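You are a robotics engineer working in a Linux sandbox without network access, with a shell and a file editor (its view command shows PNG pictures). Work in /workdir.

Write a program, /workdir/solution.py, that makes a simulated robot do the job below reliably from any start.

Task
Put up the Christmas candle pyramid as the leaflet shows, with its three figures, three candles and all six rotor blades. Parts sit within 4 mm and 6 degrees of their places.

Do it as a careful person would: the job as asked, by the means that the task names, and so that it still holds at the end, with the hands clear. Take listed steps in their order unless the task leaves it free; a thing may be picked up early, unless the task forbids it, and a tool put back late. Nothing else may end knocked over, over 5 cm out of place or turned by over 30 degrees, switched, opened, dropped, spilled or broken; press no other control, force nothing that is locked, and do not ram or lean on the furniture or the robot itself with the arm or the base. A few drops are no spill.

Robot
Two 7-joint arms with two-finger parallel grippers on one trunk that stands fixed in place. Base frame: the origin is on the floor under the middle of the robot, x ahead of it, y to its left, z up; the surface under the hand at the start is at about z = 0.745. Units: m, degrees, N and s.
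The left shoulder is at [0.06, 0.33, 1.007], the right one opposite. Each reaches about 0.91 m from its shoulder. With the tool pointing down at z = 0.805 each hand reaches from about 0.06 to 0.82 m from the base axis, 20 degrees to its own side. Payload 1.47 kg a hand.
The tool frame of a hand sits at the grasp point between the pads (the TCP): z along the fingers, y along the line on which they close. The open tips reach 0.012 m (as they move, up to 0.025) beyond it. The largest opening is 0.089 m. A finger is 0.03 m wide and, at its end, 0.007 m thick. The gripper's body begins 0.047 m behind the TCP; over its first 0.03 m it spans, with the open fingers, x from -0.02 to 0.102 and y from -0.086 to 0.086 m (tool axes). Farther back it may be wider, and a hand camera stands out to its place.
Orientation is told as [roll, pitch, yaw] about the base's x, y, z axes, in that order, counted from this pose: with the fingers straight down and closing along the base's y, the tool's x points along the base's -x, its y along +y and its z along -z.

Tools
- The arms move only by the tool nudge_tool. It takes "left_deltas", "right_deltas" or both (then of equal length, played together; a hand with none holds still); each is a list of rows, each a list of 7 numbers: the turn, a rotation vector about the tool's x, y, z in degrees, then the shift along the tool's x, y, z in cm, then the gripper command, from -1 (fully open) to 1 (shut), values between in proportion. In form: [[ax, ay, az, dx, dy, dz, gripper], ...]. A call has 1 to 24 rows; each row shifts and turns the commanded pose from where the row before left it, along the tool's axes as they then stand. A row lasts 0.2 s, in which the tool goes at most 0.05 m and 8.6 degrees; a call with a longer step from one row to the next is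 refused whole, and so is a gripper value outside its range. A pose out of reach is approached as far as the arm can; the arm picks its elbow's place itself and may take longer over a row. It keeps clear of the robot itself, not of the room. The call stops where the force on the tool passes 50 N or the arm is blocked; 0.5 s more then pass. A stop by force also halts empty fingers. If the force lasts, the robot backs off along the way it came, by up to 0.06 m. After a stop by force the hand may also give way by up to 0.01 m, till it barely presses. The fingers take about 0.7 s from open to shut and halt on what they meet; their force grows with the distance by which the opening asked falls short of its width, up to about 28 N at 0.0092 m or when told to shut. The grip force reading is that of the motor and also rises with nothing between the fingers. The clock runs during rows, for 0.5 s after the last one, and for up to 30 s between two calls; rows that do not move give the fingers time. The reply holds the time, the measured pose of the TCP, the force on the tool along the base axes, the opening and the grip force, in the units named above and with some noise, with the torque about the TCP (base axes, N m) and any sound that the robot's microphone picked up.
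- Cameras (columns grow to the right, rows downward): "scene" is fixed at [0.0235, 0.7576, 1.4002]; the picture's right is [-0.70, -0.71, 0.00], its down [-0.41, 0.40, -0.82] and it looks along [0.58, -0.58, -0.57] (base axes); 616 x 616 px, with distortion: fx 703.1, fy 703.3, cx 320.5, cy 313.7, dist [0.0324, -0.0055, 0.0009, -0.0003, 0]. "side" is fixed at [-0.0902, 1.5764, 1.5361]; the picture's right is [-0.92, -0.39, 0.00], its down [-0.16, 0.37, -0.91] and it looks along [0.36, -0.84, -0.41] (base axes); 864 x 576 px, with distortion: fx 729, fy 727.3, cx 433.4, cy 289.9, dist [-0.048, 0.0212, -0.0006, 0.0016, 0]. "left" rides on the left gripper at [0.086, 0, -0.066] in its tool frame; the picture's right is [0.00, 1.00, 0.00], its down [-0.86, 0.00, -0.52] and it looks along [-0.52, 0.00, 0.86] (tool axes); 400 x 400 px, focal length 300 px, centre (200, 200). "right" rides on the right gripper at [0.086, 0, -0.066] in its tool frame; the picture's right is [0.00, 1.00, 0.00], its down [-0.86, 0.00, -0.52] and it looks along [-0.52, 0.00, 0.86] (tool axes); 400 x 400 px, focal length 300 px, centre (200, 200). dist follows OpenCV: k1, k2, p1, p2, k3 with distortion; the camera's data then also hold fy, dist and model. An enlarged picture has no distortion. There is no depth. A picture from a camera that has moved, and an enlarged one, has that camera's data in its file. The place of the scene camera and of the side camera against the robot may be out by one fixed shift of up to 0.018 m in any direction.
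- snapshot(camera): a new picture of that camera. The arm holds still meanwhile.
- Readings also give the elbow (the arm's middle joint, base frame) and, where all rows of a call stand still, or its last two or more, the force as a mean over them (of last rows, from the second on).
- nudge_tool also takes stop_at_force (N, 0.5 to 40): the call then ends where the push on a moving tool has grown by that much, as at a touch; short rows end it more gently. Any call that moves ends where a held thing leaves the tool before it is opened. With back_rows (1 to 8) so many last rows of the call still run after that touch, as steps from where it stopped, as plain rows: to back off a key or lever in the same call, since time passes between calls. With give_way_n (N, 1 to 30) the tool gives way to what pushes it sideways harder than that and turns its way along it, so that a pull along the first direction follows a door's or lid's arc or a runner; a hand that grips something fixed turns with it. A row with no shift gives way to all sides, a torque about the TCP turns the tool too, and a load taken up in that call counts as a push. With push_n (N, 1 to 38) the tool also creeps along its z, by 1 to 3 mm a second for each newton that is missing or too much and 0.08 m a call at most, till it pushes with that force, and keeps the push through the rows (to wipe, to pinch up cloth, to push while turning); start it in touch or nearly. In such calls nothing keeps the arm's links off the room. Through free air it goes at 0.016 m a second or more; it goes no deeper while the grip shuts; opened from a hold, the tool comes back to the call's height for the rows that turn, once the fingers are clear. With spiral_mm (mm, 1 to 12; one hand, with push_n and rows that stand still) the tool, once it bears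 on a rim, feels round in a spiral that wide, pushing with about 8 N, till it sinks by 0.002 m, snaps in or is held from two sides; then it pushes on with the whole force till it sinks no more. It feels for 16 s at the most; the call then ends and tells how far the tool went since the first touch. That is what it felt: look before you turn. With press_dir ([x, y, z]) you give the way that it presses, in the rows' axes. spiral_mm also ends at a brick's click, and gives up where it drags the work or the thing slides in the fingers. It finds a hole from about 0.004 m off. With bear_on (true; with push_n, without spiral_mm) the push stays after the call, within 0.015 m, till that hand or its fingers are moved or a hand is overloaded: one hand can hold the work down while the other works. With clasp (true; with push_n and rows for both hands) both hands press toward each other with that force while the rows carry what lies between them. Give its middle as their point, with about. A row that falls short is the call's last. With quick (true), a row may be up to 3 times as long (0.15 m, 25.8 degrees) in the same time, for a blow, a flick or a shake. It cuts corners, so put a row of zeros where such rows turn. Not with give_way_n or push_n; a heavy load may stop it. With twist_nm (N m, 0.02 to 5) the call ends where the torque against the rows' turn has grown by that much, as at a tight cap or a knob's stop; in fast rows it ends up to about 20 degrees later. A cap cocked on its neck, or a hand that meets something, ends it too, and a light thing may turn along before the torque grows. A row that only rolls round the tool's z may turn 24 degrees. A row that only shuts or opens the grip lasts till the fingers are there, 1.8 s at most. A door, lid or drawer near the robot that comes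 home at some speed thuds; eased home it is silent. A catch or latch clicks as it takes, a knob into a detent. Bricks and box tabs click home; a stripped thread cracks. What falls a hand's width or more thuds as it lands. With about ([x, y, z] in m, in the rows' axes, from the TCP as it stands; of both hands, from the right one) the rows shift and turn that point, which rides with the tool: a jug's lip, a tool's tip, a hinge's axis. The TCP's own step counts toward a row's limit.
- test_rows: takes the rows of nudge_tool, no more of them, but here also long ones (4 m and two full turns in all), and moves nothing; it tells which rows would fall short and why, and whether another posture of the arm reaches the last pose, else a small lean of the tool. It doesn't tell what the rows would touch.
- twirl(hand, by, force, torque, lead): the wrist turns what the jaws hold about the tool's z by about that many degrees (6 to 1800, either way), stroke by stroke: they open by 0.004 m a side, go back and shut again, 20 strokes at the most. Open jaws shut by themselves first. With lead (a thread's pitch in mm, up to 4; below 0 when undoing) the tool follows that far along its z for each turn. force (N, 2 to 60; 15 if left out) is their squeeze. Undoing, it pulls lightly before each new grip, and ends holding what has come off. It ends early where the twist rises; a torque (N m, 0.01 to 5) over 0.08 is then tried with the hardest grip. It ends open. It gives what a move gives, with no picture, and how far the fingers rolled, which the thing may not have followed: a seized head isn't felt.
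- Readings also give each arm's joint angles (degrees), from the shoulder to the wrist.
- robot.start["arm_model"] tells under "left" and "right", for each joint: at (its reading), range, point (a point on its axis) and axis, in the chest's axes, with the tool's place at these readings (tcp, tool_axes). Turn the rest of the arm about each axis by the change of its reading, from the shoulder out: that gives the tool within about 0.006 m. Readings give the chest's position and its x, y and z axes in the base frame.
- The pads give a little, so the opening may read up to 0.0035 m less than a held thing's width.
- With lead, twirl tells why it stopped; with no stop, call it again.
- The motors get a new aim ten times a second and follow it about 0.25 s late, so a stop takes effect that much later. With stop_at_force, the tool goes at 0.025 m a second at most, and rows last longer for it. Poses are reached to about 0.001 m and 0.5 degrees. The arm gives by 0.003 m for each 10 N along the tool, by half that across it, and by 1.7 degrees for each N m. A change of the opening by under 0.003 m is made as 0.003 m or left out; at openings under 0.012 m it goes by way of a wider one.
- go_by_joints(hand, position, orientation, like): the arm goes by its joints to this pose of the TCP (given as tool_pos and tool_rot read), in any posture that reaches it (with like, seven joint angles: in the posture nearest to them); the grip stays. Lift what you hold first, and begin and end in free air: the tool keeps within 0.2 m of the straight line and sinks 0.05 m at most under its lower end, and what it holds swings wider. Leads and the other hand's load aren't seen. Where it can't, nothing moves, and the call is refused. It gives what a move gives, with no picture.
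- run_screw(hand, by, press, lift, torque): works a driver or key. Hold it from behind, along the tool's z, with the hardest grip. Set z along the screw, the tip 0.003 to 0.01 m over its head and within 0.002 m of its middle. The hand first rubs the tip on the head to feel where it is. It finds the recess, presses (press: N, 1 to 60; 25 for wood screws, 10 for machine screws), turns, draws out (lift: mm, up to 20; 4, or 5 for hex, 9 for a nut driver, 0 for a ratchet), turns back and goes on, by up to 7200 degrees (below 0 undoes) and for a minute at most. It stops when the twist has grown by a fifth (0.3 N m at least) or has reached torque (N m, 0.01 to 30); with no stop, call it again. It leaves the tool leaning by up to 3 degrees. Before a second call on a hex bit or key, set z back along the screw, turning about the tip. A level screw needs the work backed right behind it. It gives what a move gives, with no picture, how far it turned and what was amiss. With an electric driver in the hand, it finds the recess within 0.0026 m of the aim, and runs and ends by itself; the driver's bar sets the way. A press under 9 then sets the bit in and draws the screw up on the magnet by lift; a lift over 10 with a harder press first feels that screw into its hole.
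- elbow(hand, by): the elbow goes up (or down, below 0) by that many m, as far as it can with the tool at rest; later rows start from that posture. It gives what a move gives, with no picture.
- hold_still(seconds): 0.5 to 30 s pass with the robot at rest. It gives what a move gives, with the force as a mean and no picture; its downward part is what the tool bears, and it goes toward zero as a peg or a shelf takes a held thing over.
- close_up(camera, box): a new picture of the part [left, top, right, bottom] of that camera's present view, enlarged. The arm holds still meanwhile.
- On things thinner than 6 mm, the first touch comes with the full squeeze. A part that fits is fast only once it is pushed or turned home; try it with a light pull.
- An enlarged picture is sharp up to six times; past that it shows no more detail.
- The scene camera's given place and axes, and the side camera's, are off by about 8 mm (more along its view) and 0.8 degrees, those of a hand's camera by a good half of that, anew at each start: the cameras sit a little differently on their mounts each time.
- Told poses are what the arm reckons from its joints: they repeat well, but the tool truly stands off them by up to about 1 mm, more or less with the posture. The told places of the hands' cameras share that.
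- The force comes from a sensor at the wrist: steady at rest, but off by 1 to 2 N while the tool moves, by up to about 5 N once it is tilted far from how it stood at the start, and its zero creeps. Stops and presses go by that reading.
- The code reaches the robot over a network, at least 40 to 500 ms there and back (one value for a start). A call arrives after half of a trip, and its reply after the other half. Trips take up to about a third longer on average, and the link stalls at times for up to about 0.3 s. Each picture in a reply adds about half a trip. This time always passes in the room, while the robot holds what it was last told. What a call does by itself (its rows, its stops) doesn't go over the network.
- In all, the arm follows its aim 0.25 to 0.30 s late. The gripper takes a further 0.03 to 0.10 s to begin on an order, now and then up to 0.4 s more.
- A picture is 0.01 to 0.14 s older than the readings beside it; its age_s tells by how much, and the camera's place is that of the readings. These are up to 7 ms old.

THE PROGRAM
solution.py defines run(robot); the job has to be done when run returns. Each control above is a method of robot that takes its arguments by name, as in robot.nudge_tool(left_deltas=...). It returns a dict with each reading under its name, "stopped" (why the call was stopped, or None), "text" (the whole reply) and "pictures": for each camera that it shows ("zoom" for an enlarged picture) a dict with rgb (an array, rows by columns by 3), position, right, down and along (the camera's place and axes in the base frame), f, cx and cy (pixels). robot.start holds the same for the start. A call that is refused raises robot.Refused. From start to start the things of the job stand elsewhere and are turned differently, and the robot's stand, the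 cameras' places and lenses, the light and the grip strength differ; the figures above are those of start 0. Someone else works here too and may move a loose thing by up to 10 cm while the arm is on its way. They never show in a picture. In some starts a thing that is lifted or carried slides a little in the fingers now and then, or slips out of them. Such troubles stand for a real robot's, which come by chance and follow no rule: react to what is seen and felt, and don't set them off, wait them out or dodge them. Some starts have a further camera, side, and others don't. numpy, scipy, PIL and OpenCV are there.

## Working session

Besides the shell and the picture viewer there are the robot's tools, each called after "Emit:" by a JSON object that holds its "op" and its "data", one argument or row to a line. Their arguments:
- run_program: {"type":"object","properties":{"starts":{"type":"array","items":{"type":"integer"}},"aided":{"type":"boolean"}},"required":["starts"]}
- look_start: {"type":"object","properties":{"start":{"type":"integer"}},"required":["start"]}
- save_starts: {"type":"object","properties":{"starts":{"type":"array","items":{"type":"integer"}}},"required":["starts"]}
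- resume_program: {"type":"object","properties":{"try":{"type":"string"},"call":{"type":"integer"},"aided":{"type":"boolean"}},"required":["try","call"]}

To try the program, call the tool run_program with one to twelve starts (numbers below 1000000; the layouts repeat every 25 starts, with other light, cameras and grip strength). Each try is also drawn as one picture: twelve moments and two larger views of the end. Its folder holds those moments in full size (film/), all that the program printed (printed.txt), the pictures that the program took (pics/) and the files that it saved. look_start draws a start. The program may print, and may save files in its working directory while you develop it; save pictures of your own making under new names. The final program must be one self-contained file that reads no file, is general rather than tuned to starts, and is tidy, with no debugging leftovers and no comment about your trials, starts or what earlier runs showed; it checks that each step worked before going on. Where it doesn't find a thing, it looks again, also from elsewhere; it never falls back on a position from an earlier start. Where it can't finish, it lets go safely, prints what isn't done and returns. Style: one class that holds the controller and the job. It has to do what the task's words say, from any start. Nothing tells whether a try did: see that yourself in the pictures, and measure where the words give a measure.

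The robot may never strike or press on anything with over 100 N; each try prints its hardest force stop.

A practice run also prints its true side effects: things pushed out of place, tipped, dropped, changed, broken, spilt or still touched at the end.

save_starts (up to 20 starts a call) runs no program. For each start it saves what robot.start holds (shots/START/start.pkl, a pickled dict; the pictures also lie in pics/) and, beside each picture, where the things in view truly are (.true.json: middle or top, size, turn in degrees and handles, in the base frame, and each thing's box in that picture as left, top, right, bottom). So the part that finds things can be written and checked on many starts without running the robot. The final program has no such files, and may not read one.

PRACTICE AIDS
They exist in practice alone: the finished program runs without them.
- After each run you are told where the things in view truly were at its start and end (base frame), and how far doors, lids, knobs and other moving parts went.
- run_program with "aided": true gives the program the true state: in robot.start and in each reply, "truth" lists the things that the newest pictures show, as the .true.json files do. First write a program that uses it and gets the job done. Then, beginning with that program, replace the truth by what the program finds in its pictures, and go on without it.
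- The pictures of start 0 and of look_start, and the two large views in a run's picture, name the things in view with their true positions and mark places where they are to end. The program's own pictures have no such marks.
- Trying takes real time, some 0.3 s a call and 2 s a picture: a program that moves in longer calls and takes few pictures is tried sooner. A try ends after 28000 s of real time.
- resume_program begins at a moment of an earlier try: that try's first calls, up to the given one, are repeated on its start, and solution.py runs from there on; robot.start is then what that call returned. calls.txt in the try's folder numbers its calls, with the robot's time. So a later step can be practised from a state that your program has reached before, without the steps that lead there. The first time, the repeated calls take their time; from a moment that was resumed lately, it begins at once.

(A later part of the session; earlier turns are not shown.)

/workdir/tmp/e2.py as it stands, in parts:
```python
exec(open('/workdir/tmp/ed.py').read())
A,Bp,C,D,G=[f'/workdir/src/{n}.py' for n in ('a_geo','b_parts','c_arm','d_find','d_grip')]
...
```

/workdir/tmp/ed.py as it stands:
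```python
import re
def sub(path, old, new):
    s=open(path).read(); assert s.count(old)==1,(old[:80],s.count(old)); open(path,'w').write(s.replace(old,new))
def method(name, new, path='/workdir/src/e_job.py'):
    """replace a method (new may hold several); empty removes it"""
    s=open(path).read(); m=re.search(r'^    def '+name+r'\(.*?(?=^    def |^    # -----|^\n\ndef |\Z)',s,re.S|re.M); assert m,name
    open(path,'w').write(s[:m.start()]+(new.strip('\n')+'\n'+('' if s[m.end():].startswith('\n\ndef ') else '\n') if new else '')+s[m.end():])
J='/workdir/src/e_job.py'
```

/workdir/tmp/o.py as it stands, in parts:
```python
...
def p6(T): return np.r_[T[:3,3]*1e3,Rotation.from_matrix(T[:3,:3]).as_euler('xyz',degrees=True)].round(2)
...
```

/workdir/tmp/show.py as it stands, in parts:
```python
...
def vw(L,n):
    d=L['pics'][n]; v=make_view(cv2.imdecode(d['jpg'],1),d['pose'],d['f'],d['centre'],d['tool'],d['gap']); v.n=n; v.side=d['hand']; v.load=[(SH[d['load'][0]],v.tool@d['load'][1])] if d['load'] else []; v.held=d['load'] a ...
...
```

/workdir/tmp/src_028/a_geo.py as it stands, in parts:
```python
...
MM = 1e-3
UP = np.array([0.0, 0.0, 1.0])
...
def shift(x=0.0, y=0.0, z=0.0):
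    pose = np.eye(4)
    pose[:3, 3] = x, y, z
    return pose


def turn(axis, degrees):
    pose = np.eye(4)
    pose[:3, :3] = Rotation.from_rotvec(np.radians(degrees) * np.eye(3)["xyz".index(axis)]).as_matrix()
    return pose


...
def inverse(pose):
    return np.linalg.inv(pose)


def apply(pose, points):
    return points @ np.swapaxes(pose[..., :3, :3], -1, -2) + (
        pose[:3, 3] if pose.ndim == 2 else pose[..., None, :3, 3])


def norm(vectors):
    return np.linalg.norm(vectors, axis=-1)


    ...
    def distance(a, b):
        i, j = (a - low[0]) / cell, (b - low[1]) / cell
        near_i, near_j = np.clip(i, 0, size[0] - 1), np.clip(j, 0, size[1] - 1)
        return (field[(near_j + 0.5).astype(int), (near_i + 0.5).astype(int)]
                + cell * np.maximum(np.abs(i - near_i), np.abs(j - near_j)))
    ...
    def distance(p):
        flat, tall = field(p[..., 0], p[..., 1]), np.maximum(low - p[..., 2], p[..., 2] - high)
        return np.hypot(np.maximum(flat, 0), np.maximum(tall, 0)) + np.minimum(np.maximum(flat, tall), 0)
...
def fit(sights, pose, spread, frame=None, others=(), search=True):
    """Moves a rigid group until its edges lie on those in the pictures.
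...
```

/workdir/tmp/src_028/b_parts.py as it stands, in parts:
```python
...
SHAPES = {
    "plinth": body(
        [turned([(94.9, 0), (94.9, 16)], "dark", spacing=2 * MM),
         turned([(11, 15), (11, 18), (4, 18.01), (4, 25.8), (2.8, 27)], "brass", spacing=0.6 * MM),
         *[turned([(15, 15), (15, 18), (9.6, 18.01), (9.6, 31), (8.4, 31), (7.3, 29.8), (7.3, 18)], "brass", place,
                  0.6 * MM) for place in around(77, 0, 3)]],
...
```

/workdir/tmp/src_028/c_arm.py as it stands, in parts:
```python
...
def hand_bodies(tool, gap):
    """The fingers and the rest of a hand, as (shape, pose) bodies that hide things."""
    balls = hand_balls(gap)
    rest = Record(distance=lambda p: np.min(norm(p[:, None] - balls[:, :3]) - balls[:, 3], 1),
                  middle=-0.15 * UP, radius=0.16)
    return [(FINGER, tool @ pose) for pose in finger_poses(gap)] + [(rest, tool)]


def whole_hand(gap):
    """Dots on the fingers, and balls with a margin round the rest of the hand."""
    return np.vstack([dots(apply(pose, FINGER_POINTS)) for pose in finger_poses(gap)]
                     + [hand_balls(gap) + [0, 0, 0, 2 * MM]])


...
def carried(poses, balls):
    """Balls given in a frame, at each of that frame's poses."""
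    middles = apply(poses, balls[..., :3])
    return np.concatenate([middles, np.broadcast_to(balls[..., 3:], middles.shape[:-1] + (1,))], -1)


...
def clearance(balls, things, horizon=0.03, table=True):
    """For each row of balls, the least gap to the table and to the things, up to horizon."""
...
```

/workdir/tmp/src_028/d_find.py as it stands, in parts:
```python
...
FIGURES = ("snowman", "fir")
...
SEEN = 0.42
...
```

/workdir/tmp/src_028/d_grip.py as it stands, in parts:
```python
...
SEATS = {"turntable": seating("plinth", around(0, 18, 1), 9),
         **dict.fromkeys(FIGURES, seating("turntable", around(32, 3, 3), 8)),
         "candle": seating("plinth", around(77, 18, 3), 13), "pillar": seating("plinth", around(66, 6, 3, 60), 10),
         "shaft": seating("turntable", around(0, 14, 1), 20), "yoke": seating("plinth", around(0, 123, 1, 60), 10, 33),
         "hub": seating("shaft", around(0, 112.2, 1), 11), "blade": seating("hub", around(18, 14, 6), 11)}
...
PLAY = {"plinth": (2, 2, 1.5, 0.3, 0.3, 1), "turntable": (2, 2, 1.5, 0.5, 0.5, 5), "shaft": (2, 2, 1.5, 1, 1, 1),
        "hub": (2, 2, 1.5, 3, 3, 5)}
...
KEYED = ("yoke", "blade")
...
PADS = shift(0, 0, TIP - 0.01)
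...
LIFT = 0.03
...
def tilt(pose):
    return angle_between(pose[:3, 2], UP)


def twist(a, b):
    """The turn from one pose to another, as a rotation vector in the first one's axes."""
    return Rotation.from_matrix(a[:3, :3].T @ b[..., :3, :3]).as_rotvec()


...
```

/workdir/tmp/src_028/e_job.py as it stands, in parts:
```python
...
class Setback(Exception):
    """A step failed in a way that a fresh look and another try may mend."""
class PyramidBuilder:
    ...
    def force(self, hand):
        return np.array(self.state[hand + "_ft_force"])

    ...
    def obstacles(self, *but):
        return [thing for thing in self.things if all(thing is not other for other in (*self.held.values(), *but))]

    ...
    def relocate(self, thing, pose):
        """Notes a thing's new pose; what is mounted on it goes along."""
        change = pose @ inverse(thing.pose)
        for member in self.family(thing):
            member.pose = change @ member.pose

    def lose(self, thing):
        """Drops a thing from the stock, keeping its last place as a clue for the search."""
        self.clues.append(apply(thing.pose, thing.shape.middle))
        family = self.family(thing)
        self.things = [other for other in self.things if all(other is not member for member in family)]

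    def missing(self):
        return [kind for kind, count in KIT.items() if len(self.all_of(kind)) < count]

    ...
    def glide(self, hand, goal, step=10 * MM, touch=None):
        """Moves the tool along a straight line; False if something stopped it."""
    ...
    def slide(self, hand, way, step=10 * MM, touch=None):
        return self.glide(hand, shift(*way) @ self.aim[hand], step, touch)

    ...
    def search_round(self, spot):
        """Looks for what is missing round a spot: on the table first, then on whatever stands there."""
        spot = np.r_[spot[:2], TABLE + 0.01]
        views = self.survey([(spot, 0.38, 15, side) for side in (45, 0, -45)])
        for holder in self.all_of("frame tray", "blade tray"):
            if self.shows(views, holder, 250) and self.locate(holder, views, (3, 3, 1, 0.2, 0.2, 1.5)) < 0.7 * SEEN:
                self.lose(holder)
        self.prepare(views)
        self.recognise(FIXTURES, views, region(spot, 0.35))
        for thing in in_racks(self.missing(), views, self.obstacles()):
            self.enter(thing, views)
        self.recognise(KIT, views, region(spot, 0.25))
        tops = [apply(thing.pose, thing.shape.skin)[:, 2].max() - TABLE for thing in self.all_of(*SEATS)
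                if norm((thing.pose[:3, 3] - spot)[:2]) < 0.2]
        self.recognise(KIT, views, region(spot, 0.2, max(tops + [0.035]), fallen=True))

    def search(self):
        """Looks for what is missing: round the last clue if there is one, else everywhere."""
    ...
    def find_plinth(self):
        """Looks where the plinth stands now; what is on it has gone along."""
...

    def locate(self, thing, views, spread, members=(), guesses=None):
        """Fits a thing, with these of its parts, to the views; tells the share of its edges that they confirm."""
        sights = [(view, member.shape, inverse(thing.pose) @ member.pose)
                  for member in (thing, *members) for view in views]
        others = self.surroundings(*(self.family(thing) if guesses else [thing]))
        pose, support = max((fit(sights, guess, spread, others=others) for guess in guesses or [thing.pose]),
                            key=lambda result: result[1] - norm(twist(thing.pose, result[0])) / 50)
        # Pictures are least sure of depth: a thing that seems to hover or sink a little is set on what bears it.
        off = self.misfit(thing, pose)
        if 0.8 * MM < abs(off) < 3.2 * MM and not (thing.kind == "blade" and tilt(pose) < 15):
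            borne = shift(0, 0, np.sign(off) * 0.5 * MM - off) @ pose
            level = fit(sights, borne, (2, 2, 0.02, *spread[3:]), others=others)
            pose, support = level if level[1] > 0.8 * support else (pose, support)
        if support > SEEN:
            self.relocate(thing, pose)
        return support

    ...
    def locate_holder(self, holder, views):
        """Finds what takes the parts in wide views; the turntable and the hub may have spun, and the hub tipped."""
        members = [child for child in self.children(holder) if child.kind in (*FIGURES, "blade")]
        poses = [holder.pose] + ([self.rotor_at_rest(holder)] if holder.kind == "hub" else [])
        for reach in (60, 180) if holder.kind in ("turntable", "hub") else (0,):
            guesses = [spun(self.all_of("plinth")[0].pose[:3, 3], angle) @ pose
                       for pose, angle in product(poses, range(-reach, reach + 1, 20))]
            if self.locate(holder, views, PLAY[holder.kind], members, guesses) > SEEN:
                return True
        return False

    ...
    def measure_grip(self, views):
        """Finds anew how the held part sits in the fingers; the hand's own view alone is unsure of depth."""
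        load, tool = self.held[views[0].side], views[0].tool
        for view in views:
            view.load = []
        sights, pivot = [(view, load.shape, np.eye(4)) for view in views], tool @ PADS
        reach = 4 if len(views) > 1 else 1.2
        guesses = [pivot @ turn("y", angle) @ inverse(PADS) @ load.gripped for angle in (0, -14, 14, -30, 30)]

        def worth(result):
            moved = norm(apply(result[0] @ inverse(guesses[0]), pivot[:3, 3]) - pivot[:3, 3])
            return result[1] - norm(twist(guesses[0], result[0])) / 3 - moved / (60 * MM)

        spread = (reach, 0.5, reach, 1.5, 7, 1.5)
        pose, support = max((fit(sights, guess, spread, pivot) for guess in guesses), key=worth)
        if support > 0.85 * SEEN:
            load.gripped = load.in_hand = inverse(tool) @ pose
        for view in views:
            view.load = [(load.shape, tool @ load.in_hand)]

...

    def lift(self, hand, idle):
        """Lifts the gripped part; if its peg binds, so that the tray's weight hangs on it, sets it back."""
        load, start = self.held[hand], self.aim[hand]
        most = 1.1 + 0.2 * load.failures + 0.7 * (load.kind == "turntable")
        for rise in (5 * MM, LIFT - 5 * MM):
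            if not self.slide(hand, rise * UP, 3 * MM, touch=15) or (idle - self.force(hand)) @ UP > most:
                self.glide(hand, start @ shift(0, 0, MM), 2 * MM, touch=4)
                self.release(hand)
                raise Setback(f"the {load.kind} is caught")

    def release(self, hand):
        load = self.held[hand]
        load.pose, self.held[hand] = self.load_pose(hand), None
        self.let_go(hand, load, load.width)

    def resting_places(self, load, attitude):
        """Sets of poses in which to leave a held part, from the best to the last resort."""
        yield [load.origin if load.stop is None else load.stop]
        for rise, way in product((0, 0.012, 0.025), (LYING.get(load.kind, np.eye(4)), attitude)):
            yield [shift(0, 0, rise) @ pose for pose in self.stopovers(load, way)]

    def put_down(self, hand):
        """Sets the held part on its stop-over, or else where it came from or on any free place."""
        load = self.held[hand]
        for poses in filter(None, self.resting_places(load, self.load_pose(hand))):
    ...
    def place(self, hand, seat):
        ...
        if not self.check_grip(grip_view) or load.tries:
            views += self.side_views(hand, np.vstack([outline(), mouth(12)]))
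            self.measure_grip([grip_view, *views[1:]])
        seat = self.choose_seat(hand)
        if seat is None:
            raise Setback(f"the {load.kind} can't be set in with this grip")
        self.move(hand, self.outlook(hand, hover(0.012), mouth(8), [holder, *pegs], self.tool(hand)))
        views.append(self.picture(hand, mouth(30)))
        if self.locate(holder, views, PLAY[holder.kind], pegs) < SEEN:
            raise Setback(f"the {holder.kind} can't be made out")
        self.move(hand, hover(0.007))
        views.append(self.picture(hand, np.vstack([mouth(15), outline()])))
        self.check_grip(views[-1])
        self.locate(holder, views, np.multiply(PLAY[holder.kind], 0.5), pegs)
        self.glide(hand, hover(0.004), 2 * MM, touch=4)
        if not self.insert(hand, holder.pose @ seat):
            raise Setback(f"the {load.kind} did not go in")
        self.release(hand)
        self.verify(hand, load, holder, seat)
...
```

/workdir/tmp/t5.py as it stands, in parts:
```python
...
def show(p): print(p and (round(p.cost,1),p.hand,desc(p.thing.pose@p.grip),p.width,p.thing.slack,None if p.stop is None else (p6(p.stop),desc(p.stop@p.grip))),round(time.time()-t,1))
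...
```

View /workdir/tmp/a.png

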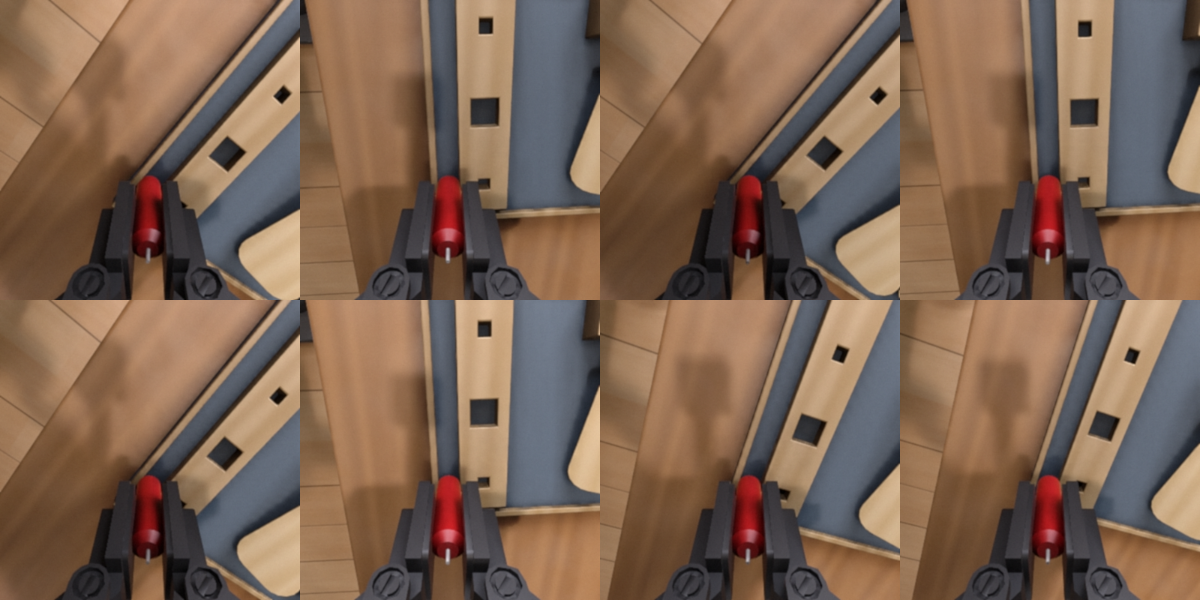

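```bash
cd /workdir; python3 - <<'EOF'
import glob,re
for f in sorted(glob.glob('runs/02[0-8]_*/trace.txt')):
    L=open(f).read().split('\n')
    for i,l in enumerate(L):
        if '  insert az' in l:
            prev=L[max(0,i-6):i]
            if any('SLID?' in p for p in prev[-3:]):
                k=[p for p in prev if 'fit#' in p]
                j=max(n for n in range(i) if 'SLID?' in L[n])
                s=[re.search(r'fit#\d+ (\w+).*sup ([\d.]+)',L[n]).groups() for n in (j-2,j-1)]
                res=[re.sub(r'^\[.*?\] +','',p)[:60] for p in L[i:i+60] if 'inserted' in p or 'VERIFIED' in p or 'SETBACK' in p][:2]
                print(f[5:16],l.split()[0],s,res)
EOF
grep -h "MEASURED" runs/02[0-8]_*/trace.txt | wc -l; grep -h "  insert az" runs/02[0-8]_*/trace.txt | wc -l
```

```text
022_start50 [308 [('candle', '0.19'), ('candle', '0.39')] ['inserted False -0.8 1.7 27.8 0.1 -0.2 -0.0 F [-0.4 -0.3 -0.1', 'SETBACK in place : the candle did not go in']
022_start50 [536 [('pillar', '0.58'), ('pillar', '0.74')] ['inserted True -0.6 0.2 -2.2 0.1 -0.1 -0.0 F [-0.8  1.   7.7]', 'VERIFIED pillar True']
022_start50 [750 [('blade', '0.45'), ('blade', '0.58')] ['inserted True -0.7 0.6 0.9 0.1 0.6 -0.0 F [-0.3  0.9  1.6]', 'VERIFIED blade True']
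022_start50 [906 [('blade', '0.81'), ('blade', '0.92')] ['inserted True -0.1 -1.7 -1.1 -0.1 0.6 0.3 F [0.  0.2 5.8]', 'VERIFIED blade False']
022_start73 [575 [('candle', '0.32'), ('candle', '0.70')] ['inserted True 0.2 -0.1 -0.4 -0.1 -0.2 -0.1 F [ 1.7 -0.1  0.7', 'VERIFIED candle True']
022_start73 [1016 [('blade', '0.57'), ('blade', '0.73')] ['inserted True -1.1 -0.2 0.4 -0.2 0.3 -0.2 F [0.2 0.1 2.2]', 'VERIFIED blade True']
023_start52 [225 [('snowman', '0.67'), ('snowman', '0.83')] ['inserted True -1.2 -0.2 0.7 0.1 0.0 -0.2 F [0.8 0.3 0.5]', 'VERIFIED snowman True']
023_start64 [147 [('fir', '0.38'), ('fir', '0.57')] ['inserted True -0.4 -0.2 -1.9 -0.1 -0.5 -0.3 F [-0.3 -0.4  1.', 'VERIFIED fir True']
023_start64 [248 [('candle', '0.35'), ('candle', '0.76')] ['inserted False 2.0 -0.1 28.2 0.2 -0.3 -0.1 F [-0.3  0.   0. ', 'SETBACK in place : the candle did not go in']
023_start64 [486 [('pillar', '0.61'), ('pillar', '0.74')] ['inserted True -0.0 -0.1 -1.8 -0.2 -0.0 -0.1 F [-0.2 -0.1 -0.', 'VERIFIED pillar True']
023_start64 [619 [('blade', '0.32'), ('blade', '0.47')] ['inserted True -0.1 1.3 0.1 0.3 0.4 -0.1 F [0.1 0.7 7. ]', 'VERIFIED blade True']
023_start70 [197 [('fir', '0.44'), ('fir', '0.85')] ['inserted True -0.2 0.1 -1.8 0.2 0.1 0.0 F [-0.3  0.   0.9]', 'VERIFIED fir True']
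023_start70 [661 [('blade', '0.77'), ('blade', '0.88')] ['inserted True -0.5 2.2 -1.9 0.3 0.5 0.1 F [-0.3 -3.6  3.8]', 'VERIFIED blade True']
023_start70 [751 [('blade', '0.66'), ('blade', '0.77')] ['inserted True 0.6 -0.3 -2.7 0.0 0.5 0.2 F [-0.3 -3.3  3.3]', 'VERIFIED blade True']
026_start28 [210 [('fir', '0.44'), ('fir', '0.80')] ['inserted True 0.1 0.7 -1.1 -0.1 -0.1 0.3 F [-3.1  0.1  6.8]', 'VERIFIED fir True']
026_start28 [377 [('pillar', '0.57'), ('pillar', '0.67')] ['inserted True 0.0 -0.7 -2.3 -0.1 0.0 0.0 F [-1.9  0.2  6.5]', 'VERIFIED pillar True']
026_start28 [519 [('yoke', '0.32'), ('yoke', '0.45')] ['inserted True 0.9 -1.4 -2.9 -0.1 -0.7 0.1 F [-0.6 -0.3  7.8]', 'VERIFIED yoke True']
026_start28 [748 [('blade', '0.51'), ('blade', '0.74')] ['inserted True -0.8 -0.8 -0.9 -0.3 0.2 0.2 F [0.8 0.8 6.1]', 'VERIFIED blade True']
026_start32 [145 [('fir', '0.43'), ('fir', '0.58')] ['inserted True 0.1 -0.2 -1.5 0.1 0.0 -0.1 F [-0.1  0.2  1.6]', 'VERIFIED fir True']
026_start32 [397 [('pillar', '0.51'), ('pillar', '0.68')] ['inserted True 0.7 0.4 -2.2 -0.0 -0.3 0.0 F [-0.8  1.4  7.2]', 'VERIFIED pillar True']
026_start32 [908 [('blade', '0.60'), ('blade', '0.76')] ['inserted True -0.0 0.6 -2.7 0.2 0.2 0.2 F [ 0.2 -0.2  3.3]', 'SETBACK in look_again : the blade is not where it should be']
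026_start41 [302 [('candle', '0.44'), ('candle', '0.75')] ['inserted True -0.0 -0.2 -1.7 -0.1 0.1 -0.2 F [-0.7 -0.3  0. ', 'VERIFIED candle True']
026_start41 [583 [('blade', '0.30'), ('blade', '0.39')] ['inserted False 0.4 0.6 25.5 -0.2 -0.1 -0.1 F [-0.1 -0.1 -0.9', 'SETBACK in place : the blade did not go in']
026_start41 [614 [('blade', '0.38'), ('blade', '0.39')] ['inserted False 1.1 0.3 25.5 -0.3 -0.0 0.1 F [ 0.  -0.2 -1. ]', 'SETBACK in place : the blade did not go in']
026_start41 [893 [('blade', '0.64'), ('blade', '0.80')] ['inserted True -1.0 -0.2 2.1 0.2 0.2 -0.0 F [-0.3 -0.1  0.6]', 'VERIFIED blade True']
026_start86 [108 [('turntable', '0.70'), ('turntable', '0.83')] ['inserted True -0.0 -0.6 0.1 0.1 0.0 -0.1 F [0.6 0.2 0.1]', 'VERIFIED turntable True']
026_start86 [350 [('candle', '0.25'), ('candle', '0.73')] ['inserted True -0.2 -1.5 -1.0 -0.1 -0.1 -0.1 F [-2.8 -1.6  5.', 'VERIFIED candle True']
026_start86 [722 [('blade', '0.57'), ('blade', '0.79')] ['inserted True -0.7 1.5 -2.8 0.5 0.5 -0.2 F [-0.6 -0.5  5.3]', 'VERIFIED blade True']
026_start86 [868 [('blade', '0.50'), ('blade', '0.73')] ['inserted True 0.2 0.7 -0.5 0.1 0.5 -0.2 F [-0.5  0.1  5.5]', 'VERIFIED blade True']
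027_start29 [166 [('fir', '0.25'), ('fir', '0.62')] ['inserted True 0.4 0.3 0.8 -0.4 0.1 0.1 F [-0.8  0.4  0.9]', 'VERIFIED fir True']
027_start29 [196 [('snowman', '0.28'), ('snowman', '0.82')] ['inserted True 0.6 -1.4 -2.0 -0.4 -0.2 -0.3 F [-1.2 -0.1  5.9', 'VERIFIED snowman True']
027_start29 [492 [('shaft', '0.64'), ('shaft', '0.74')] ['inserted True 2.1 -0.8 -0.6 -0.1 -0.0 -0.1 F [-1.5  0.1  6.2', 'VERIFIED shaft True']
027_start29 [608 [('blade', '0.54'), ('blade', '0.65')] ['inserted False 0.8 0.6 26.2 -0.2 0.2 0.2 F [ 0.7 -0.6 -0.8]', 'SETBACK in place : the blade did not go in']
027_start29 [801 [('blade', '0.46'), ('blade', '0.71')] ['inserted False -0.0 0.7 25.5 -0.2 -0.0 -0.2 F [ 1.  -0.3 -0.', 'SETBACK in place : the blade did not go in']
027_start51 [637 [('blade', '0.58'), ('blade', '0.81')] ['inserted True 0.4 0.5 -1.0 0.5 0.3 -0.2 F [1.9 0.2 5.7]', 'VERIFIED blade True']
027_start57 [647 [('blade', '0.45'), ('blade', '0.70')] ['inserted True 0.0 -0.6 -1.0 -0.2 0.4 -0.2 F [0.9 2.7 4.3]', 'VERIFIED blade True']
027_start57 [679 [('blade', '0.75'), ('blade', '0.85')] ['inserted True 0.5 0.5 -1.2 0.1 -0.1 -0.2 F [1.9 2.6 3.7]', 'VERIFIED blade True']
027_start57 [775 [('blade', '0.78'), ('blade', '0.89')] ['inserted True 0.0 0.5 -2.2 0.4 0.4 -0.3 F [-3.2  0.1  6.3]', 'VERIFIED blade True']
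027_start66 [241 [('candle', '0.33'), ('candle', '0.88')] ['inserted True 0.2 0.5 1.1 0.3 0.4 0.2 F [-1.   0.9  0.8]', 'VERIFIED candle True']
027_start66 [428 [('shaft', '0.53'), ('shaft', '0.68')] ['inserted True 1.6 -0.6 -0.1 -0.1 0.1 -0.1 F [-0.3 -0.2 -0.5]', 'VERIFIED shaft True']
027_start66 [519 [('blade', '0.28'), ('blade', '0.44')] ['inserted True 0.0 -0.7 2.1 -0.1 0.3 -0.2 F [-0.4 -0.5  2. ]', 'VERIFIED blade True']
027_start66 [668 [('blade', '0.35'), ('blade', '0.69')] ['inserted True -0.8 1.4 -0.8 0.2 0.5 -0.1 F [ 0.6 -1.   6. ]', 'VERIFIED blade True']
028_start55 [162 [('fir', '0.19'), ('fir', '0.55')] ['inserted True -0.6 0.9 1.5 0.2 -0.1 0.2 F [-0.6 -0.5  1.3]', 'VERIFIED fir True']
028_start55 [238 [('fir', '0.39'), ('fir', '0.39')] ['inserted True 0.7 0.0 3.1 0.0 -0.0 0.0 F [-0.3 -1.1  0.5]', 'SETBACK in look_again : the fir is not where it should be']
028_start55 [467 [('pillar', '0.60'), ('pillar', '0.70')] ['inserted True -0.0 -0.5 -2.6 -0.2 -0.1 -0.1 F [-0.4  0.   1.', 'VERIFIED pillar True']
028_start55 [644 [('yoke', '0.46'), ('yoke', '0.61')] ['inserted True 0.0 -1.2 -1.8 -0.2 0.0 0.3 F [-0.9  0.   5.8]', 'VERIFIED yoke True']
028_start56 [287 [('candle', '0.52'), ('candle', '0.70')] ['inserted True -0.6 0.2 -0.5 -0.0 -0.1 -0.2 F [0.3 0.1 1.5]', 'VERIFIED candle True']
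028_start56 [326 [('candle', '0.34'), ('candle', '0.77')] ['inserted True 2.3 0.3 -0.9 0.0 0.2 0.2 F [ 0.6 -0.3  1.6]', 'VERIFIED candle True']
028_start56 [671 [('blade', '0.48'), ('blade', '0.77')] ['inserted True 0.0 -0.4 -1.6 0.1 0.3 -0.1 F [-0.6 -0.4  4.3]', 'VERIFIED blade True']
028_start56 [705 [('blade', '0.36'), ('blade', '0.64')] ['inserted True -0.0 -1.5 -1.6 -0.0 0.4 -0.1 F [-1.1 -0.1  3.8', 'VERIFIED blade True']
028_start56 [740 [('blade', '0.54'), ('blade', '0.75')] ['inserted True 0.5 0.2 -0.8 0.3 -0.0 -0.2 F [-1.  -0.2  5.3]', 'VERIFIED blade True']
028_start59 [529 [('shaft', '0.51'), ('shaft', '0.70')] ['inserted True 2.6 -0.0 -1.3 -0.1 -0.1 -0.1 F [-2.1  0.3  6.7', 'VERIFIED shaft True']
99
332
```

```bash
cd /workdir; cat tmp/show.py; cat tmp/fake.py | head -80
```

```text
exec(open('/workdir/tmp/o.py').read())
SH=dict(SHAPES,finger=FINGER)
def load(run): return pickle.load(open(glob.glob(f'/workdir/runs/{run}/log.pkl')[0],'rb'))
def vw(L,n):
    d=L['pics'][n]; v=make_view(cv2.imdecode(d['jpg'],1),d['pose'],d['f'],d['centre'],d['tool'],d['gap']); v.n=n; v.side=d['hand']; v.load=[(SH[d['load'][0]],v.tool@d['load'][1])] if d['load'] else []; v.held=d['load'] and d['load'][0]; return v
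def showfit(L,k,scale=1.5,which=-1):
    F=L['fits'][k]; n=sorted({s[0] for s in F['sights']})[which]; v=vw(L,n); v.pose=F.get('poses',{}).get(n,v.pose)
    if v.held==F['sights'][0][1]: v.load=[]
    im=cv2.resize(v.rgb[...,::-1],None,fx=scale,fy=scale,interpolation=cv2.INTER_CUBIC)
    for m,s,o in F['sights']:
        if m==n:
            p,w=visible_edges(v,SH[s],F['pose']@o,[(SH[a],b) for a,b in F['others']],500)
            for u in (project(v,p)+.5)*scale-.5: cv2.circle(im,tuple(np.round(u*8).astype(int).tolist()),5,(255,255,0),-1,cv2.LINE_AA,3)
    cv2.putText(im,f'#{k} p{n}',(4,16),0,.55,(0,255,255),2); return im
if __name__=='__main__':
    L=load(sys.argv[1]); sc=float(sys.argv[3])
    ims=[cv2.resize(vw(L,int(a[1:])).rgb[...,::-1],None,fx=sc,fy=sc) if a[0]=='p' else showfit(L,int(a),sc) for a in sys.argv[4:]]
    cv2.imwrite('/workdir/tmp/a.png',mont(ims,int(sys.argv[2])))
exec(open('/workdir/tmp/o.py').read())
def desc(T): return f'az{heading(T[:3, 2]):.0f} ln{angle_between(T[:3, 2], -UP):.0f}{"" if T[2, 0] > -.05 else "L"}'
class Fake:
    class Refused(Exception): pass
    def __init__(s,layout):
        s.start=pickle.load(open(f'/workdir/shots/{layout%25}/start.pkl','rb')); s.arms={h:arm_chain(s.start,h) for h in HANDS}
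        s.q={h:np.radians(s.start[h+'_joint angles']) for h in HANDS}; s.gap=dict.fromkeys(HANDS,WIDEST); s.n=0; s.talk=False; s.width=None; s.hops=[]
    def pose(s,h): return forward(s.arms[h],s.q[h][None])[0][0]
    def reply(s,stopped=None):
        s.n+=1; d={'stopped':stopped}
        for h in HANDS:
            T=s.pose(h); d|={h+'_tool_pos':T[:3,3],h+'_tool_rot':Rotation.from_matrix((T@TOOL_DOWN)[:3,:3]).as_euler('xyz',degrees=True),h+'_joint angles':np.degrees(s.q[h]),h+'_finger_gap':s.gap[h],h+'_ft_force':[0,0,0]}
        return d
    def nudge_tool(s,**k):
        h=[h for h in HANDS if h+'_deltas' in k][0]; T=s.pose(h); rows=np.array(k[h+'_deltas'])
        for r in rows: T=T@screw(np.r_[r[3:6]/100,np.radians(r[:3])])
        s.gap[h]=(1-rows[-1,6])/2*WIDEST if rows[-1,6]<1 else s.width
        if np.abs(rows[:,:6]).max()>0:
            arm=s.arms[h]; wide=Record(**{**arm.__dict__,'low':arm.low-0.09,'high':arm.high+0.09}); q,c=solve(wide,T,s.q[h])
            if np.isinf(c[0]): print('   SHORT',h,p6(T).round(),np.degrees(s.q[h]).round()); return s.reply('short')
            s.q[h]=q[0]
        return s.reply()
    def go_by_joints(s,hand,position,orientation,like):
        s.hops.append((hand,s.q[hand],np.radians(like),s.q[HANDS[hand=='left']]))
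        if s.talk: print('  hop',s.n+1,hand,np.degrees(s.q[hand]).round(),'->',np.round(like),(np.array(position)*1e3).round())
        s.q[hand]=np.radians(like); return s.reply()
def restore(path,layout):
    d=pickle.load(open(path,'rb')); r=Fake(layout); b=PyramidBuilder(r); r.n=d.pop('calls'); b.__dict__.update(d)
    b.things=[Record(shape=SHAPES[t['kind']],**t) for t in d['things']]
    for t in b.things: t.slack=getattr(t,'slack',SLACK); t.spins=getattr(t,'spins',0); t.presses=getattr(t,'presses',0); t.parent=None if t.parent is None else b.things[t.parent]
    b.held={h:None if i is None else b.things[i] for h,i in d['held'].items()}
    for h in HANDS:
        r.q[h]=solve(b.arms[h],b.aim[h])[0][0]; r.gap[h]=b.held[h].width if b.held[h] else b.opening[h]
    r.n-=1; b.state=r.reply(); return r,b
```

```bash
cd /workdir; python3 - <<'EOF'
import glob,re
for f in sorted(glob.glob('runs/02[6-8]_*/trace.txt')):
    L=open(f).read().split('\n')
    for i,l in enumerate(L):
        if '  insert az' in l and any('SLID?' in p for p in L[i-3:i]):
            j=max(n for n in range(i) if 'SLID?' in L[n])
            s=[re.search(r'fit#\d+ (\w+).*sup ([\d.]+) by (\[.*?\]) (\[.*?\])',L[n]).groups() for n in (j-2,j-1)]
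            if float(s[1][1])-float(s[0][1])<0.25: continue
            t=max(n for n in range(i) if 'TAKE' in L[n])
            ms=[re.sub(r'.*MEASURED','M',p) for p in L[t:i] if 'MEASURED' in p]
            pk=[p.count('],')+1 for p in L[i:i+60] if 'pecks' in p][:1]
            print(f[5:16],l.split()[0],s[0][0],s[0][1],s[1][1],re.sub(' +',' ',s[1][2]+s[1][3]),ms,'pecks',pk)
EOF
```

```text
026_start28 [210 fir 0.44 0.80 [-0.2 -0.8 -2.3][-1.4 -1.2 0.1] ['M 2 0.5 1.5 1.7 1.9 -2.3 -0.1'] pecks [4]
026_start41 [302 candle 0.44 0.75 [-0.2 1. 1.2][-0.4 0.2 -0.2] ['M 2 1.1 -0.6 -1.8 0.4 0.4 -0.3'] pecks [2]
026_start86 [350 candle 0.25 0.73 [1.2 1.8 0.1][ 0.4 0.2 -0.3] [] pecks [4]
027_start29 [166 fir 0.25 0.62 [-0.2 0.4 -2.6][ 0.1 -0.1 -0.6] [] pecks [2]
027_start29 [196 snowman 0.28 0.82 [-1.1 -0.3 -1. ][ 0.4 -1.9 0.3] [] pecks [2]
027_start66 [241 candle 0.33 0.88 [-1.5 -0.2 -1.4][-0.6 -0.2 -0.5] [] pecks [2]
027_start66 [668 blade 0.35 0.69 [-0.7 -0.7 -7.6][5.5 2.1 0.8] [] pecks [2]
028_start55 [162 fir 0.19 0.55 [ 0.2 1.2 -2. ][-2. 0.3 -0.6] [] pecks [2]
028_start56 [326 candle 0.34 0.77 [ 0.3 -1.5 -0.9][-0.4 -0.1 0.1] ['M 2 1.9 0.8 0.9 0.1 -0.5 0.1'] pecks [4]
028_start56 [671 blade 0.48 0.77 [-2.3 1.5 -3.7][ 0.9 3.9 -0.1] [] pecks [2]
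028_start56 [705 blade 0.36 0.64 [-2.2 -0.2 0.3][-0.4 2.9 0.5] [] pecks [2]
```

```bash
cd /workdir; cat > tmp/e1.py <<'EOF'
exec(open('/workdir/tmp/ed.py').read())
method('lift', '''
    def lift(self, hand, idle):
        """Lifts the gripped part; if it binds, so that the tray's weight hangs on it, works it loose or sets it back."""
        load, start = self.held[hand], self.aim[hand]
        most = 1.1 + 0.1 * min(load.failures, 3) + 0.7 * (load.kind == "turntable")
        for rise in (5 * MM, 5 * MM, LIFT - 10 * MM):
            lifted = self.slide(hand, rise * UP, 3 * MM, touch=15)
            for _ in range(5 if lifted and tilt(load.pose) < 30 else 0):
                if (idle - self.force(hand)) @ UP > most:
                    self.wriggle(hand)
            if not lifted or (idle - self.force(hand)) @ UP > most:
                self.glide(hand, start @ shift(0, 0, MM), 2 * MM, touch=4)
                self.release(hand)
                raise Setback(f"the {load.kind} is caught")

    def wriggle(self, hand):
        """Twists the held part to and fro about its own axis, as far as there is room for the hand."""
        load = self.held[hand]
        pose, step = self.aim[hand] @ load.in_hand, 2 if load.kind in KEYED else 10
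        for steps in (1, 2, 1, 0, -1, -2, -1, 0):
            tool = pose @ turn("z", steps * step) @ inverse(load.in_hand)
            if not steps or clearance(carried(tool, whole_hand(load.width)), self.obstacles()) > 0:
                self.glide(hand, tool, touch=8)
''')
sub(J,'''        guesses = [pivot @ turn("y", angle) @ inverse(PADS) @ load.gripped for angle in (0, -14, 14, -30, 30)]

        def worth(result):
            moved = norm(apply(result[0] @ inverse(guesses[0]), pivot[:3, 3]) - pivot[:3, 3])
            return result[1] - norm(twist(guesses[0], result[0])) / 3 - moved / (60 * MM)

        spread = (reach, 0.5, reach, 1.5, 7, 1.5)
        pose, support = max((fit(sights, guess, spread, pivot) for guess in guesses), key=worth)
        if support''','''        before = tool @ load.gripped

        def worth(result):
            moved = norm(apply(result[0] @ inverse(before), pivot[:3, 3]) - pivot[:3, 3])
            return result[1] - norm(twist(before, result[0])) / 3 - moved / (60 * MM)

        def fitted(axis, angles, spread):
            return [fit(sights, pivot @ turn(axis, angle) @ inverse(pivot) @ before, spread, pivot) for angle in angles]

        results = fitted("y", (0, -14, 14, -30, 30), (reach, 0.5, reach, 1.5, 7, 1.5))
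        if load.kind in FIGURES:
            # Held by a narrow rim, a figure can also roll toward either pad.
            results += fitted("x", (-18, -9, 9, 18), (reach, 1.5, reach, 4, 7, 3))
        pose, support = max(results, key=worth)
        if support''')
sub(J,'''    def locate(self, thing, views, spread, members=(), guesses=None):''','''    def locate(self, thing, views, spread, members=(), guesses=None, least=SEEN):''')
sub(J,'''        if support > SEEN:
            self.relocate(thing, pose)
        return support''','''        if support > least:
            self.relocate(thing, pose)
        return support''')
sub(J,'''        for reach in (60, 180) if holder.kind in ("turntable", "hub") else (0,):''','''        least = 0.7 * SEEN if holder.kind == "plinth" else SEEN
        for reach in (60, 180) if holder.kind in ("turntable", "hub") else (0,):''')
sub(J,'''members, guesses) > SEEN:''','''members, guesses, least) > least:''')
sub(J,'''        if self.locate(holder, views, PLAY[holder.kind], pegs) < SEEN:
            raise''','''        if self.locate(holder, views, PLAY[holder.kind], pegs) < SEEN:
            self.find_plinth()
            raise''')
sub(J,'''< 0.7 * SEEN:
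                self.lose(holder)
''','''< 0.7 * SEEN:
                self.lose_tray(holder)
''')
sub(J,'''    def missing(self):''','''    def lose_tray(self, holder):
        """Drops a tray that has been moved from the stock, and the loose things that were on it."""
        self.lose(holder)
        self.things = [thing for thing in self.things if thing.kind not in SEATS or thing.parent
                       or holder.shape.distance(apply(inverse(holder.pose), thing.pose[:3, 3]) * [1, 1, 0]) > MM]

    def missing(self):''')
EOF
python3 tmp/e1.py; grep -n "SEEN =" src/*; cat tmp/o.py
cat > tmp/t1.py <<'EOF'
exec(open('/workdir/tmp/show.py').read().split("if __name__")[0])
L=load('028_start55'); F=L['fits'][65]
views=[vw(L,n) for n in (49,50)]
for v in views: v.pose=F['poses'][v.n]; v.load=[]
tool=views[0].tool; views[1].hand=views[1].hand+hand_bodies(tool,0.024)
pivot=tool@PADS; before=F['start']
for vs in (views,views[:1]):
  sights=[(v,SHAPES['fir'],np.eye(4)) for v in vs]; reach=4 if len(vs)>1 else 1.2
  for a in (-18,-9,9,18):
    p,s=fit(sights,pivot@turn('x',a)@inverse(pivot)@before,(reach,1.5,reach,4,7,3),pivot)
    print(len(vs),a,round(s,2),p6(inverse(pivot)@p@inverse(before)@pivot).round(1))
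EOF
OMP_NUM_THREADS=1 python3 tmp/t1.py
```

```text
src/d_find.py:24:SEEN = 0.42
import sys,pickle,json,glob,time,os
sys.path.insert(0,'/workdir/tmp')
from mont import mont
for f in sorted(glob.glob('/workdir/src/*.py')): exec(compile(open(f).read(),f,'exec'))
def toview(d):
    if 'make_view' in globals(): return make_view(d['rgb'],d['pose'],d['f'],d['centre'],d['tool'],d['gap'])
    return Record(rgb=d['rgb'],tone=cv2.GaussianBlur(np.log(d['rgb'].astype(np.float32)+25),(0,0),0.7),pose=d['pose'],f=d['f'],centre=d['centre'],tool=d['tool'],gap=d['gap'],hand=[(FINGER,d['tool']@p) for p in finger_poses(d['gap'])])
def draw(view,items,scale=1,others=(),im=None,col=(255,255,0)):
    if im is None: im=cv2.resize(view.rgb[...,::-1],None,fx=scale,fy=scale,interpolation=cv2.INTER_CUBIC)
    for sh,pose in items:
        p,w=visible_edges(view,sh,pose,others,1500)
        for u in (project(view,p)+.5)*scale-.5: cv2.circle(im,tuple(np.round(u*8).astype(int).tolist()),4,col,-1,cv2.LINE_AA,3)
    return im
def survey(s):
    D=pickle.load(open(f'runs/014_start{s}/log.pkl','rb')); return D,[toview(d) for d in D['log'] if d['f']<310]
STARTS=[25, 26, 27, 30, 31, 33, 36, 38, 40, 43, 46, 48]
def p6(T): return np.r_[T[:3,3]*1e3,Rotation.from_matrix(T[:3,:3]).as_euler('xyz',degrees=True)].round(2)
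np.set_printoptions(suppress=True,linewidth=200)
2 -18 0.26 [ -0.1  -2.   -1.4 -19.1   3.3  -0.3]
2 -9 0.29 [ 0.2  0.3  0.  -4.8 -6.8  0.8]
2 9 0.69 [-0.7  1.9 -0.7  5.9  0.4 -0.5]
2 18 0.67 [-0.8  1.9 -0.6  6.4  0.4 -1.8]
1 -18 0.3 [ -0.5  -2.   -0.4 -20.3   0.8  -0.5]
1 -9 0.28 [-0.1  0.1 -0.1 -6.2 -5.4  0.6]
1 9 0.74 [-0.5  1.9 -0.9  5.9  0.2 -0.4]
1 18 0.56 [-0.6  1.9 -0.7  6.8 -0.  -1.7]
```

```bash
cd /workdir; grep -h -B3 "plinth is not where" runs/02[0-8]*/trace.txt | cut -c1-170 | head -50; sed -n 1,60p src/d_find.py
```

```text
[494 1270s c170]   lifted gap 0.016 F [ 0.3 -0.1  0.3]
[497 1277s c171]   fit#196 plinth p [105] sup 0.38 by [ 0.  -1.8  0.4] [-0. -0.  0.] -> 577.6 16.3 745.3 -0.1 0.2 -167.4
[506 1306s c175]   detect plinth [106, 107] [(0.01, 643, 47, 745, 0), (0.01, 647, 61, 746, 0)]
[506 1306s c175] SETBACK in place : the plinth is not where it was
--
[502 1012s c190]   fit#214 plinth p [107] sup 0.43 by [ 0.1 -0.2 -0.8] [ 0.   0.  -0.2] -> 685.3 55.8 744.7 0.2 0.6 -22.9
[502 1012s c190]   fit#215 plinth p [107] sup 0.42 by [-0.4 -0.  -0. ] [0.  0.  0.1] -> 684.9 55.8 745.6 0.2 0.7 -22.7
[510 1029s c194]   detect plinth [108, 109] [(0.01, 748, 96, 744, 0), (0.01, 813, 119, 745, 0)]
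[510 1029s c194] SETBACK in place : the plinth is not where it was
--
[401 783s c161]   lifted gap 0.0141 F [ 0.3  0.9 -1.9]
[408 797s c162]   fit#108 plinth p [79] sup 0.07 by [ 1.3 -0.4  0. ] [-0.  -0.  -0.2] -> 692.2 -49.5 745.9 -0.0 -0.2 -8.5
[417 816s c166]   detect plinth [80, 81] [(0.13, 695, -32, 747, 0), (0.02, 838, -76, 743, 0)]
[417 816s c166] SETBACK in place : the plinth is not where it was
--
[459 919s c180]   lifted gap 0.0139 F [0.1 0.3 0.2]
[464 927s c181]   fit#138 plinth p [96] sup 0.42 by [-0.4 -0.   0.1] [-0.  -0.   0.1] -> 690.8 102.0 745.5 -0.2 0.0 67.0
[473 945s c185]   detect plinth [97, 98] [(0.09, 691, 102, 746, 0), (0.02, 630, 168, 746, 0)]
[473 945s c185] SETBACK in place : the plinth is not where it was


# ---------------------------------------------------------------- finding things

# Ranges of (redness, yellowness, brightness) against the table's wood, in logarithmic units.
COLOURS = {
    "pale": [(-0.25, -0.055), (-0.12, 0.35), (-0.7, 9)], "dark": [(0.065, 0.25), (-0.25, 0.05), (-9, -0.1)],
    "red": [(0.2, 9), (-9, 0.15), (-9, 9)], "green": [(-9, -0.35), (-0.04, 0.3), (-9, 9)],
    "blue": [(-0.2, 0.0), (-0.55, -0.25), (-9, 0.1)], "white": [(-0.07, 0.03), (-0.25, -0.12), (0.05, 9)],
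    "black": [(-0.12, 0.03), (-0.35, -0.12), (-9, 0.1)], "brass": [(-9, 0.1), (0.25, 9), (-9, 9)],
    "steel": [(-0.2, 0.1), (-0.4, 0.1), (-9, 9)]}
SIGHT_LINES = np.array([polar(np.sqrt(1 - z * z), 137.508 * i) + z * UP
                        for i, z in enumerate(np.linspace(-0.99, 0.99, 120))])
PROBES = 128
FIXTURES = ("plinth", "frame tray", "blade tray", "leaflet")
KIT = dict.fromkeys(FIXTURES, 1) | {"turntable": 1, "hub": 1, "yoke": 1, "blade": 6, "candle": 3, "fir": 2,
                                    "snowman": 1, "pillar": 3, "shaft": 1}
RODS = ("candle", "pillar", "shaft")
FIGURES = ("snowman", "fir")
# The merit from which a find counts as sure; small and pale things show less of themselves.
SURE = dict.fromkeys(KIT, 0.14) | {"yoke": 0.12, "candle": 0.09, "fir": 0.1, "snowman": 0.09, "pillar": 0.06,
                                   "shaft": 0.125}
# The share of its edges that pictures must confirm for a thing to be there.
SEEN = 0.42
# The trays' racks: what they can hold, and where.
RACKS = [("frame tray", ("pillar", "shaft"), [shift(0.1003, y, 0.007) for y in np.linspace(-0.09, 0.09, 4)]),
         ("blade tray", ("candle", *FIGURES), [shift(-0.104, y, 0.0065) for y in np.linspace(-0.1035, 0.1035, 6)]),
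         ("blade tray", ("blade",), [shift(x, y, 0.0207) @ turn("z", -90) @ turn("y", 3) @ turn("x", -3)
                                     for x, y in product((-0.034, 0.032, 0.098), (-0.014, 0.108))])]
# Turns after which a thing looks much the same, but is the other way round.
TWINS = {kind: shift(0, 0, 2 * height * MM) @ turn("x", 180)
         for kind, height in (("blade", 5.2), ("candle", 27), ("shaft", 56))}


def make_view(rgb, pose, f, centre, tool, gap):
    """A picture with its camera, and the fingers and their load that hide part of it."""
    tone = cv2.GaussianBlur(np.log(rgb.astype(np.float32) + 25), (0, 0), 0.7)
    return Record(rgb=rgb, tone=tone, pose=pose, f=f, centre=centre, tool=tool, gap=gap, load=[],
                  hand=[(FINGER, tool @ side) for side in finger_poses(gap)])


def tints(view):
    red, green, blue = np.moveaxis(view.tone, -1, 0)
    return np.dstack([red - green - 0.65 * (green - blue), green - blue, (red + green + blue) / 3])


def table_tint(views):
    """The colour of the table's wood as a camera renders it."""
    values = np.vstack([tints(view)[::3, ::3].reshape(-1, 3) for view in views])
    return np.median(values[(np.abs(values[:, 0] - 0.07) < 0.1) & (np.abs(values[:, 1] - 0.27) < 0.17)], 0)


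def blank(mask, view, points):
    """Clears the part of a mask that the points enclose."""
    points = points[apply(inverse(view.pose), points)[:, 2] > 0.01]
    if len(points):
        cv2.fillConvexPoly(mask, cv2.convexHull(project(view, points).astype(np.int32)), 0)


def study(view, wood):
```

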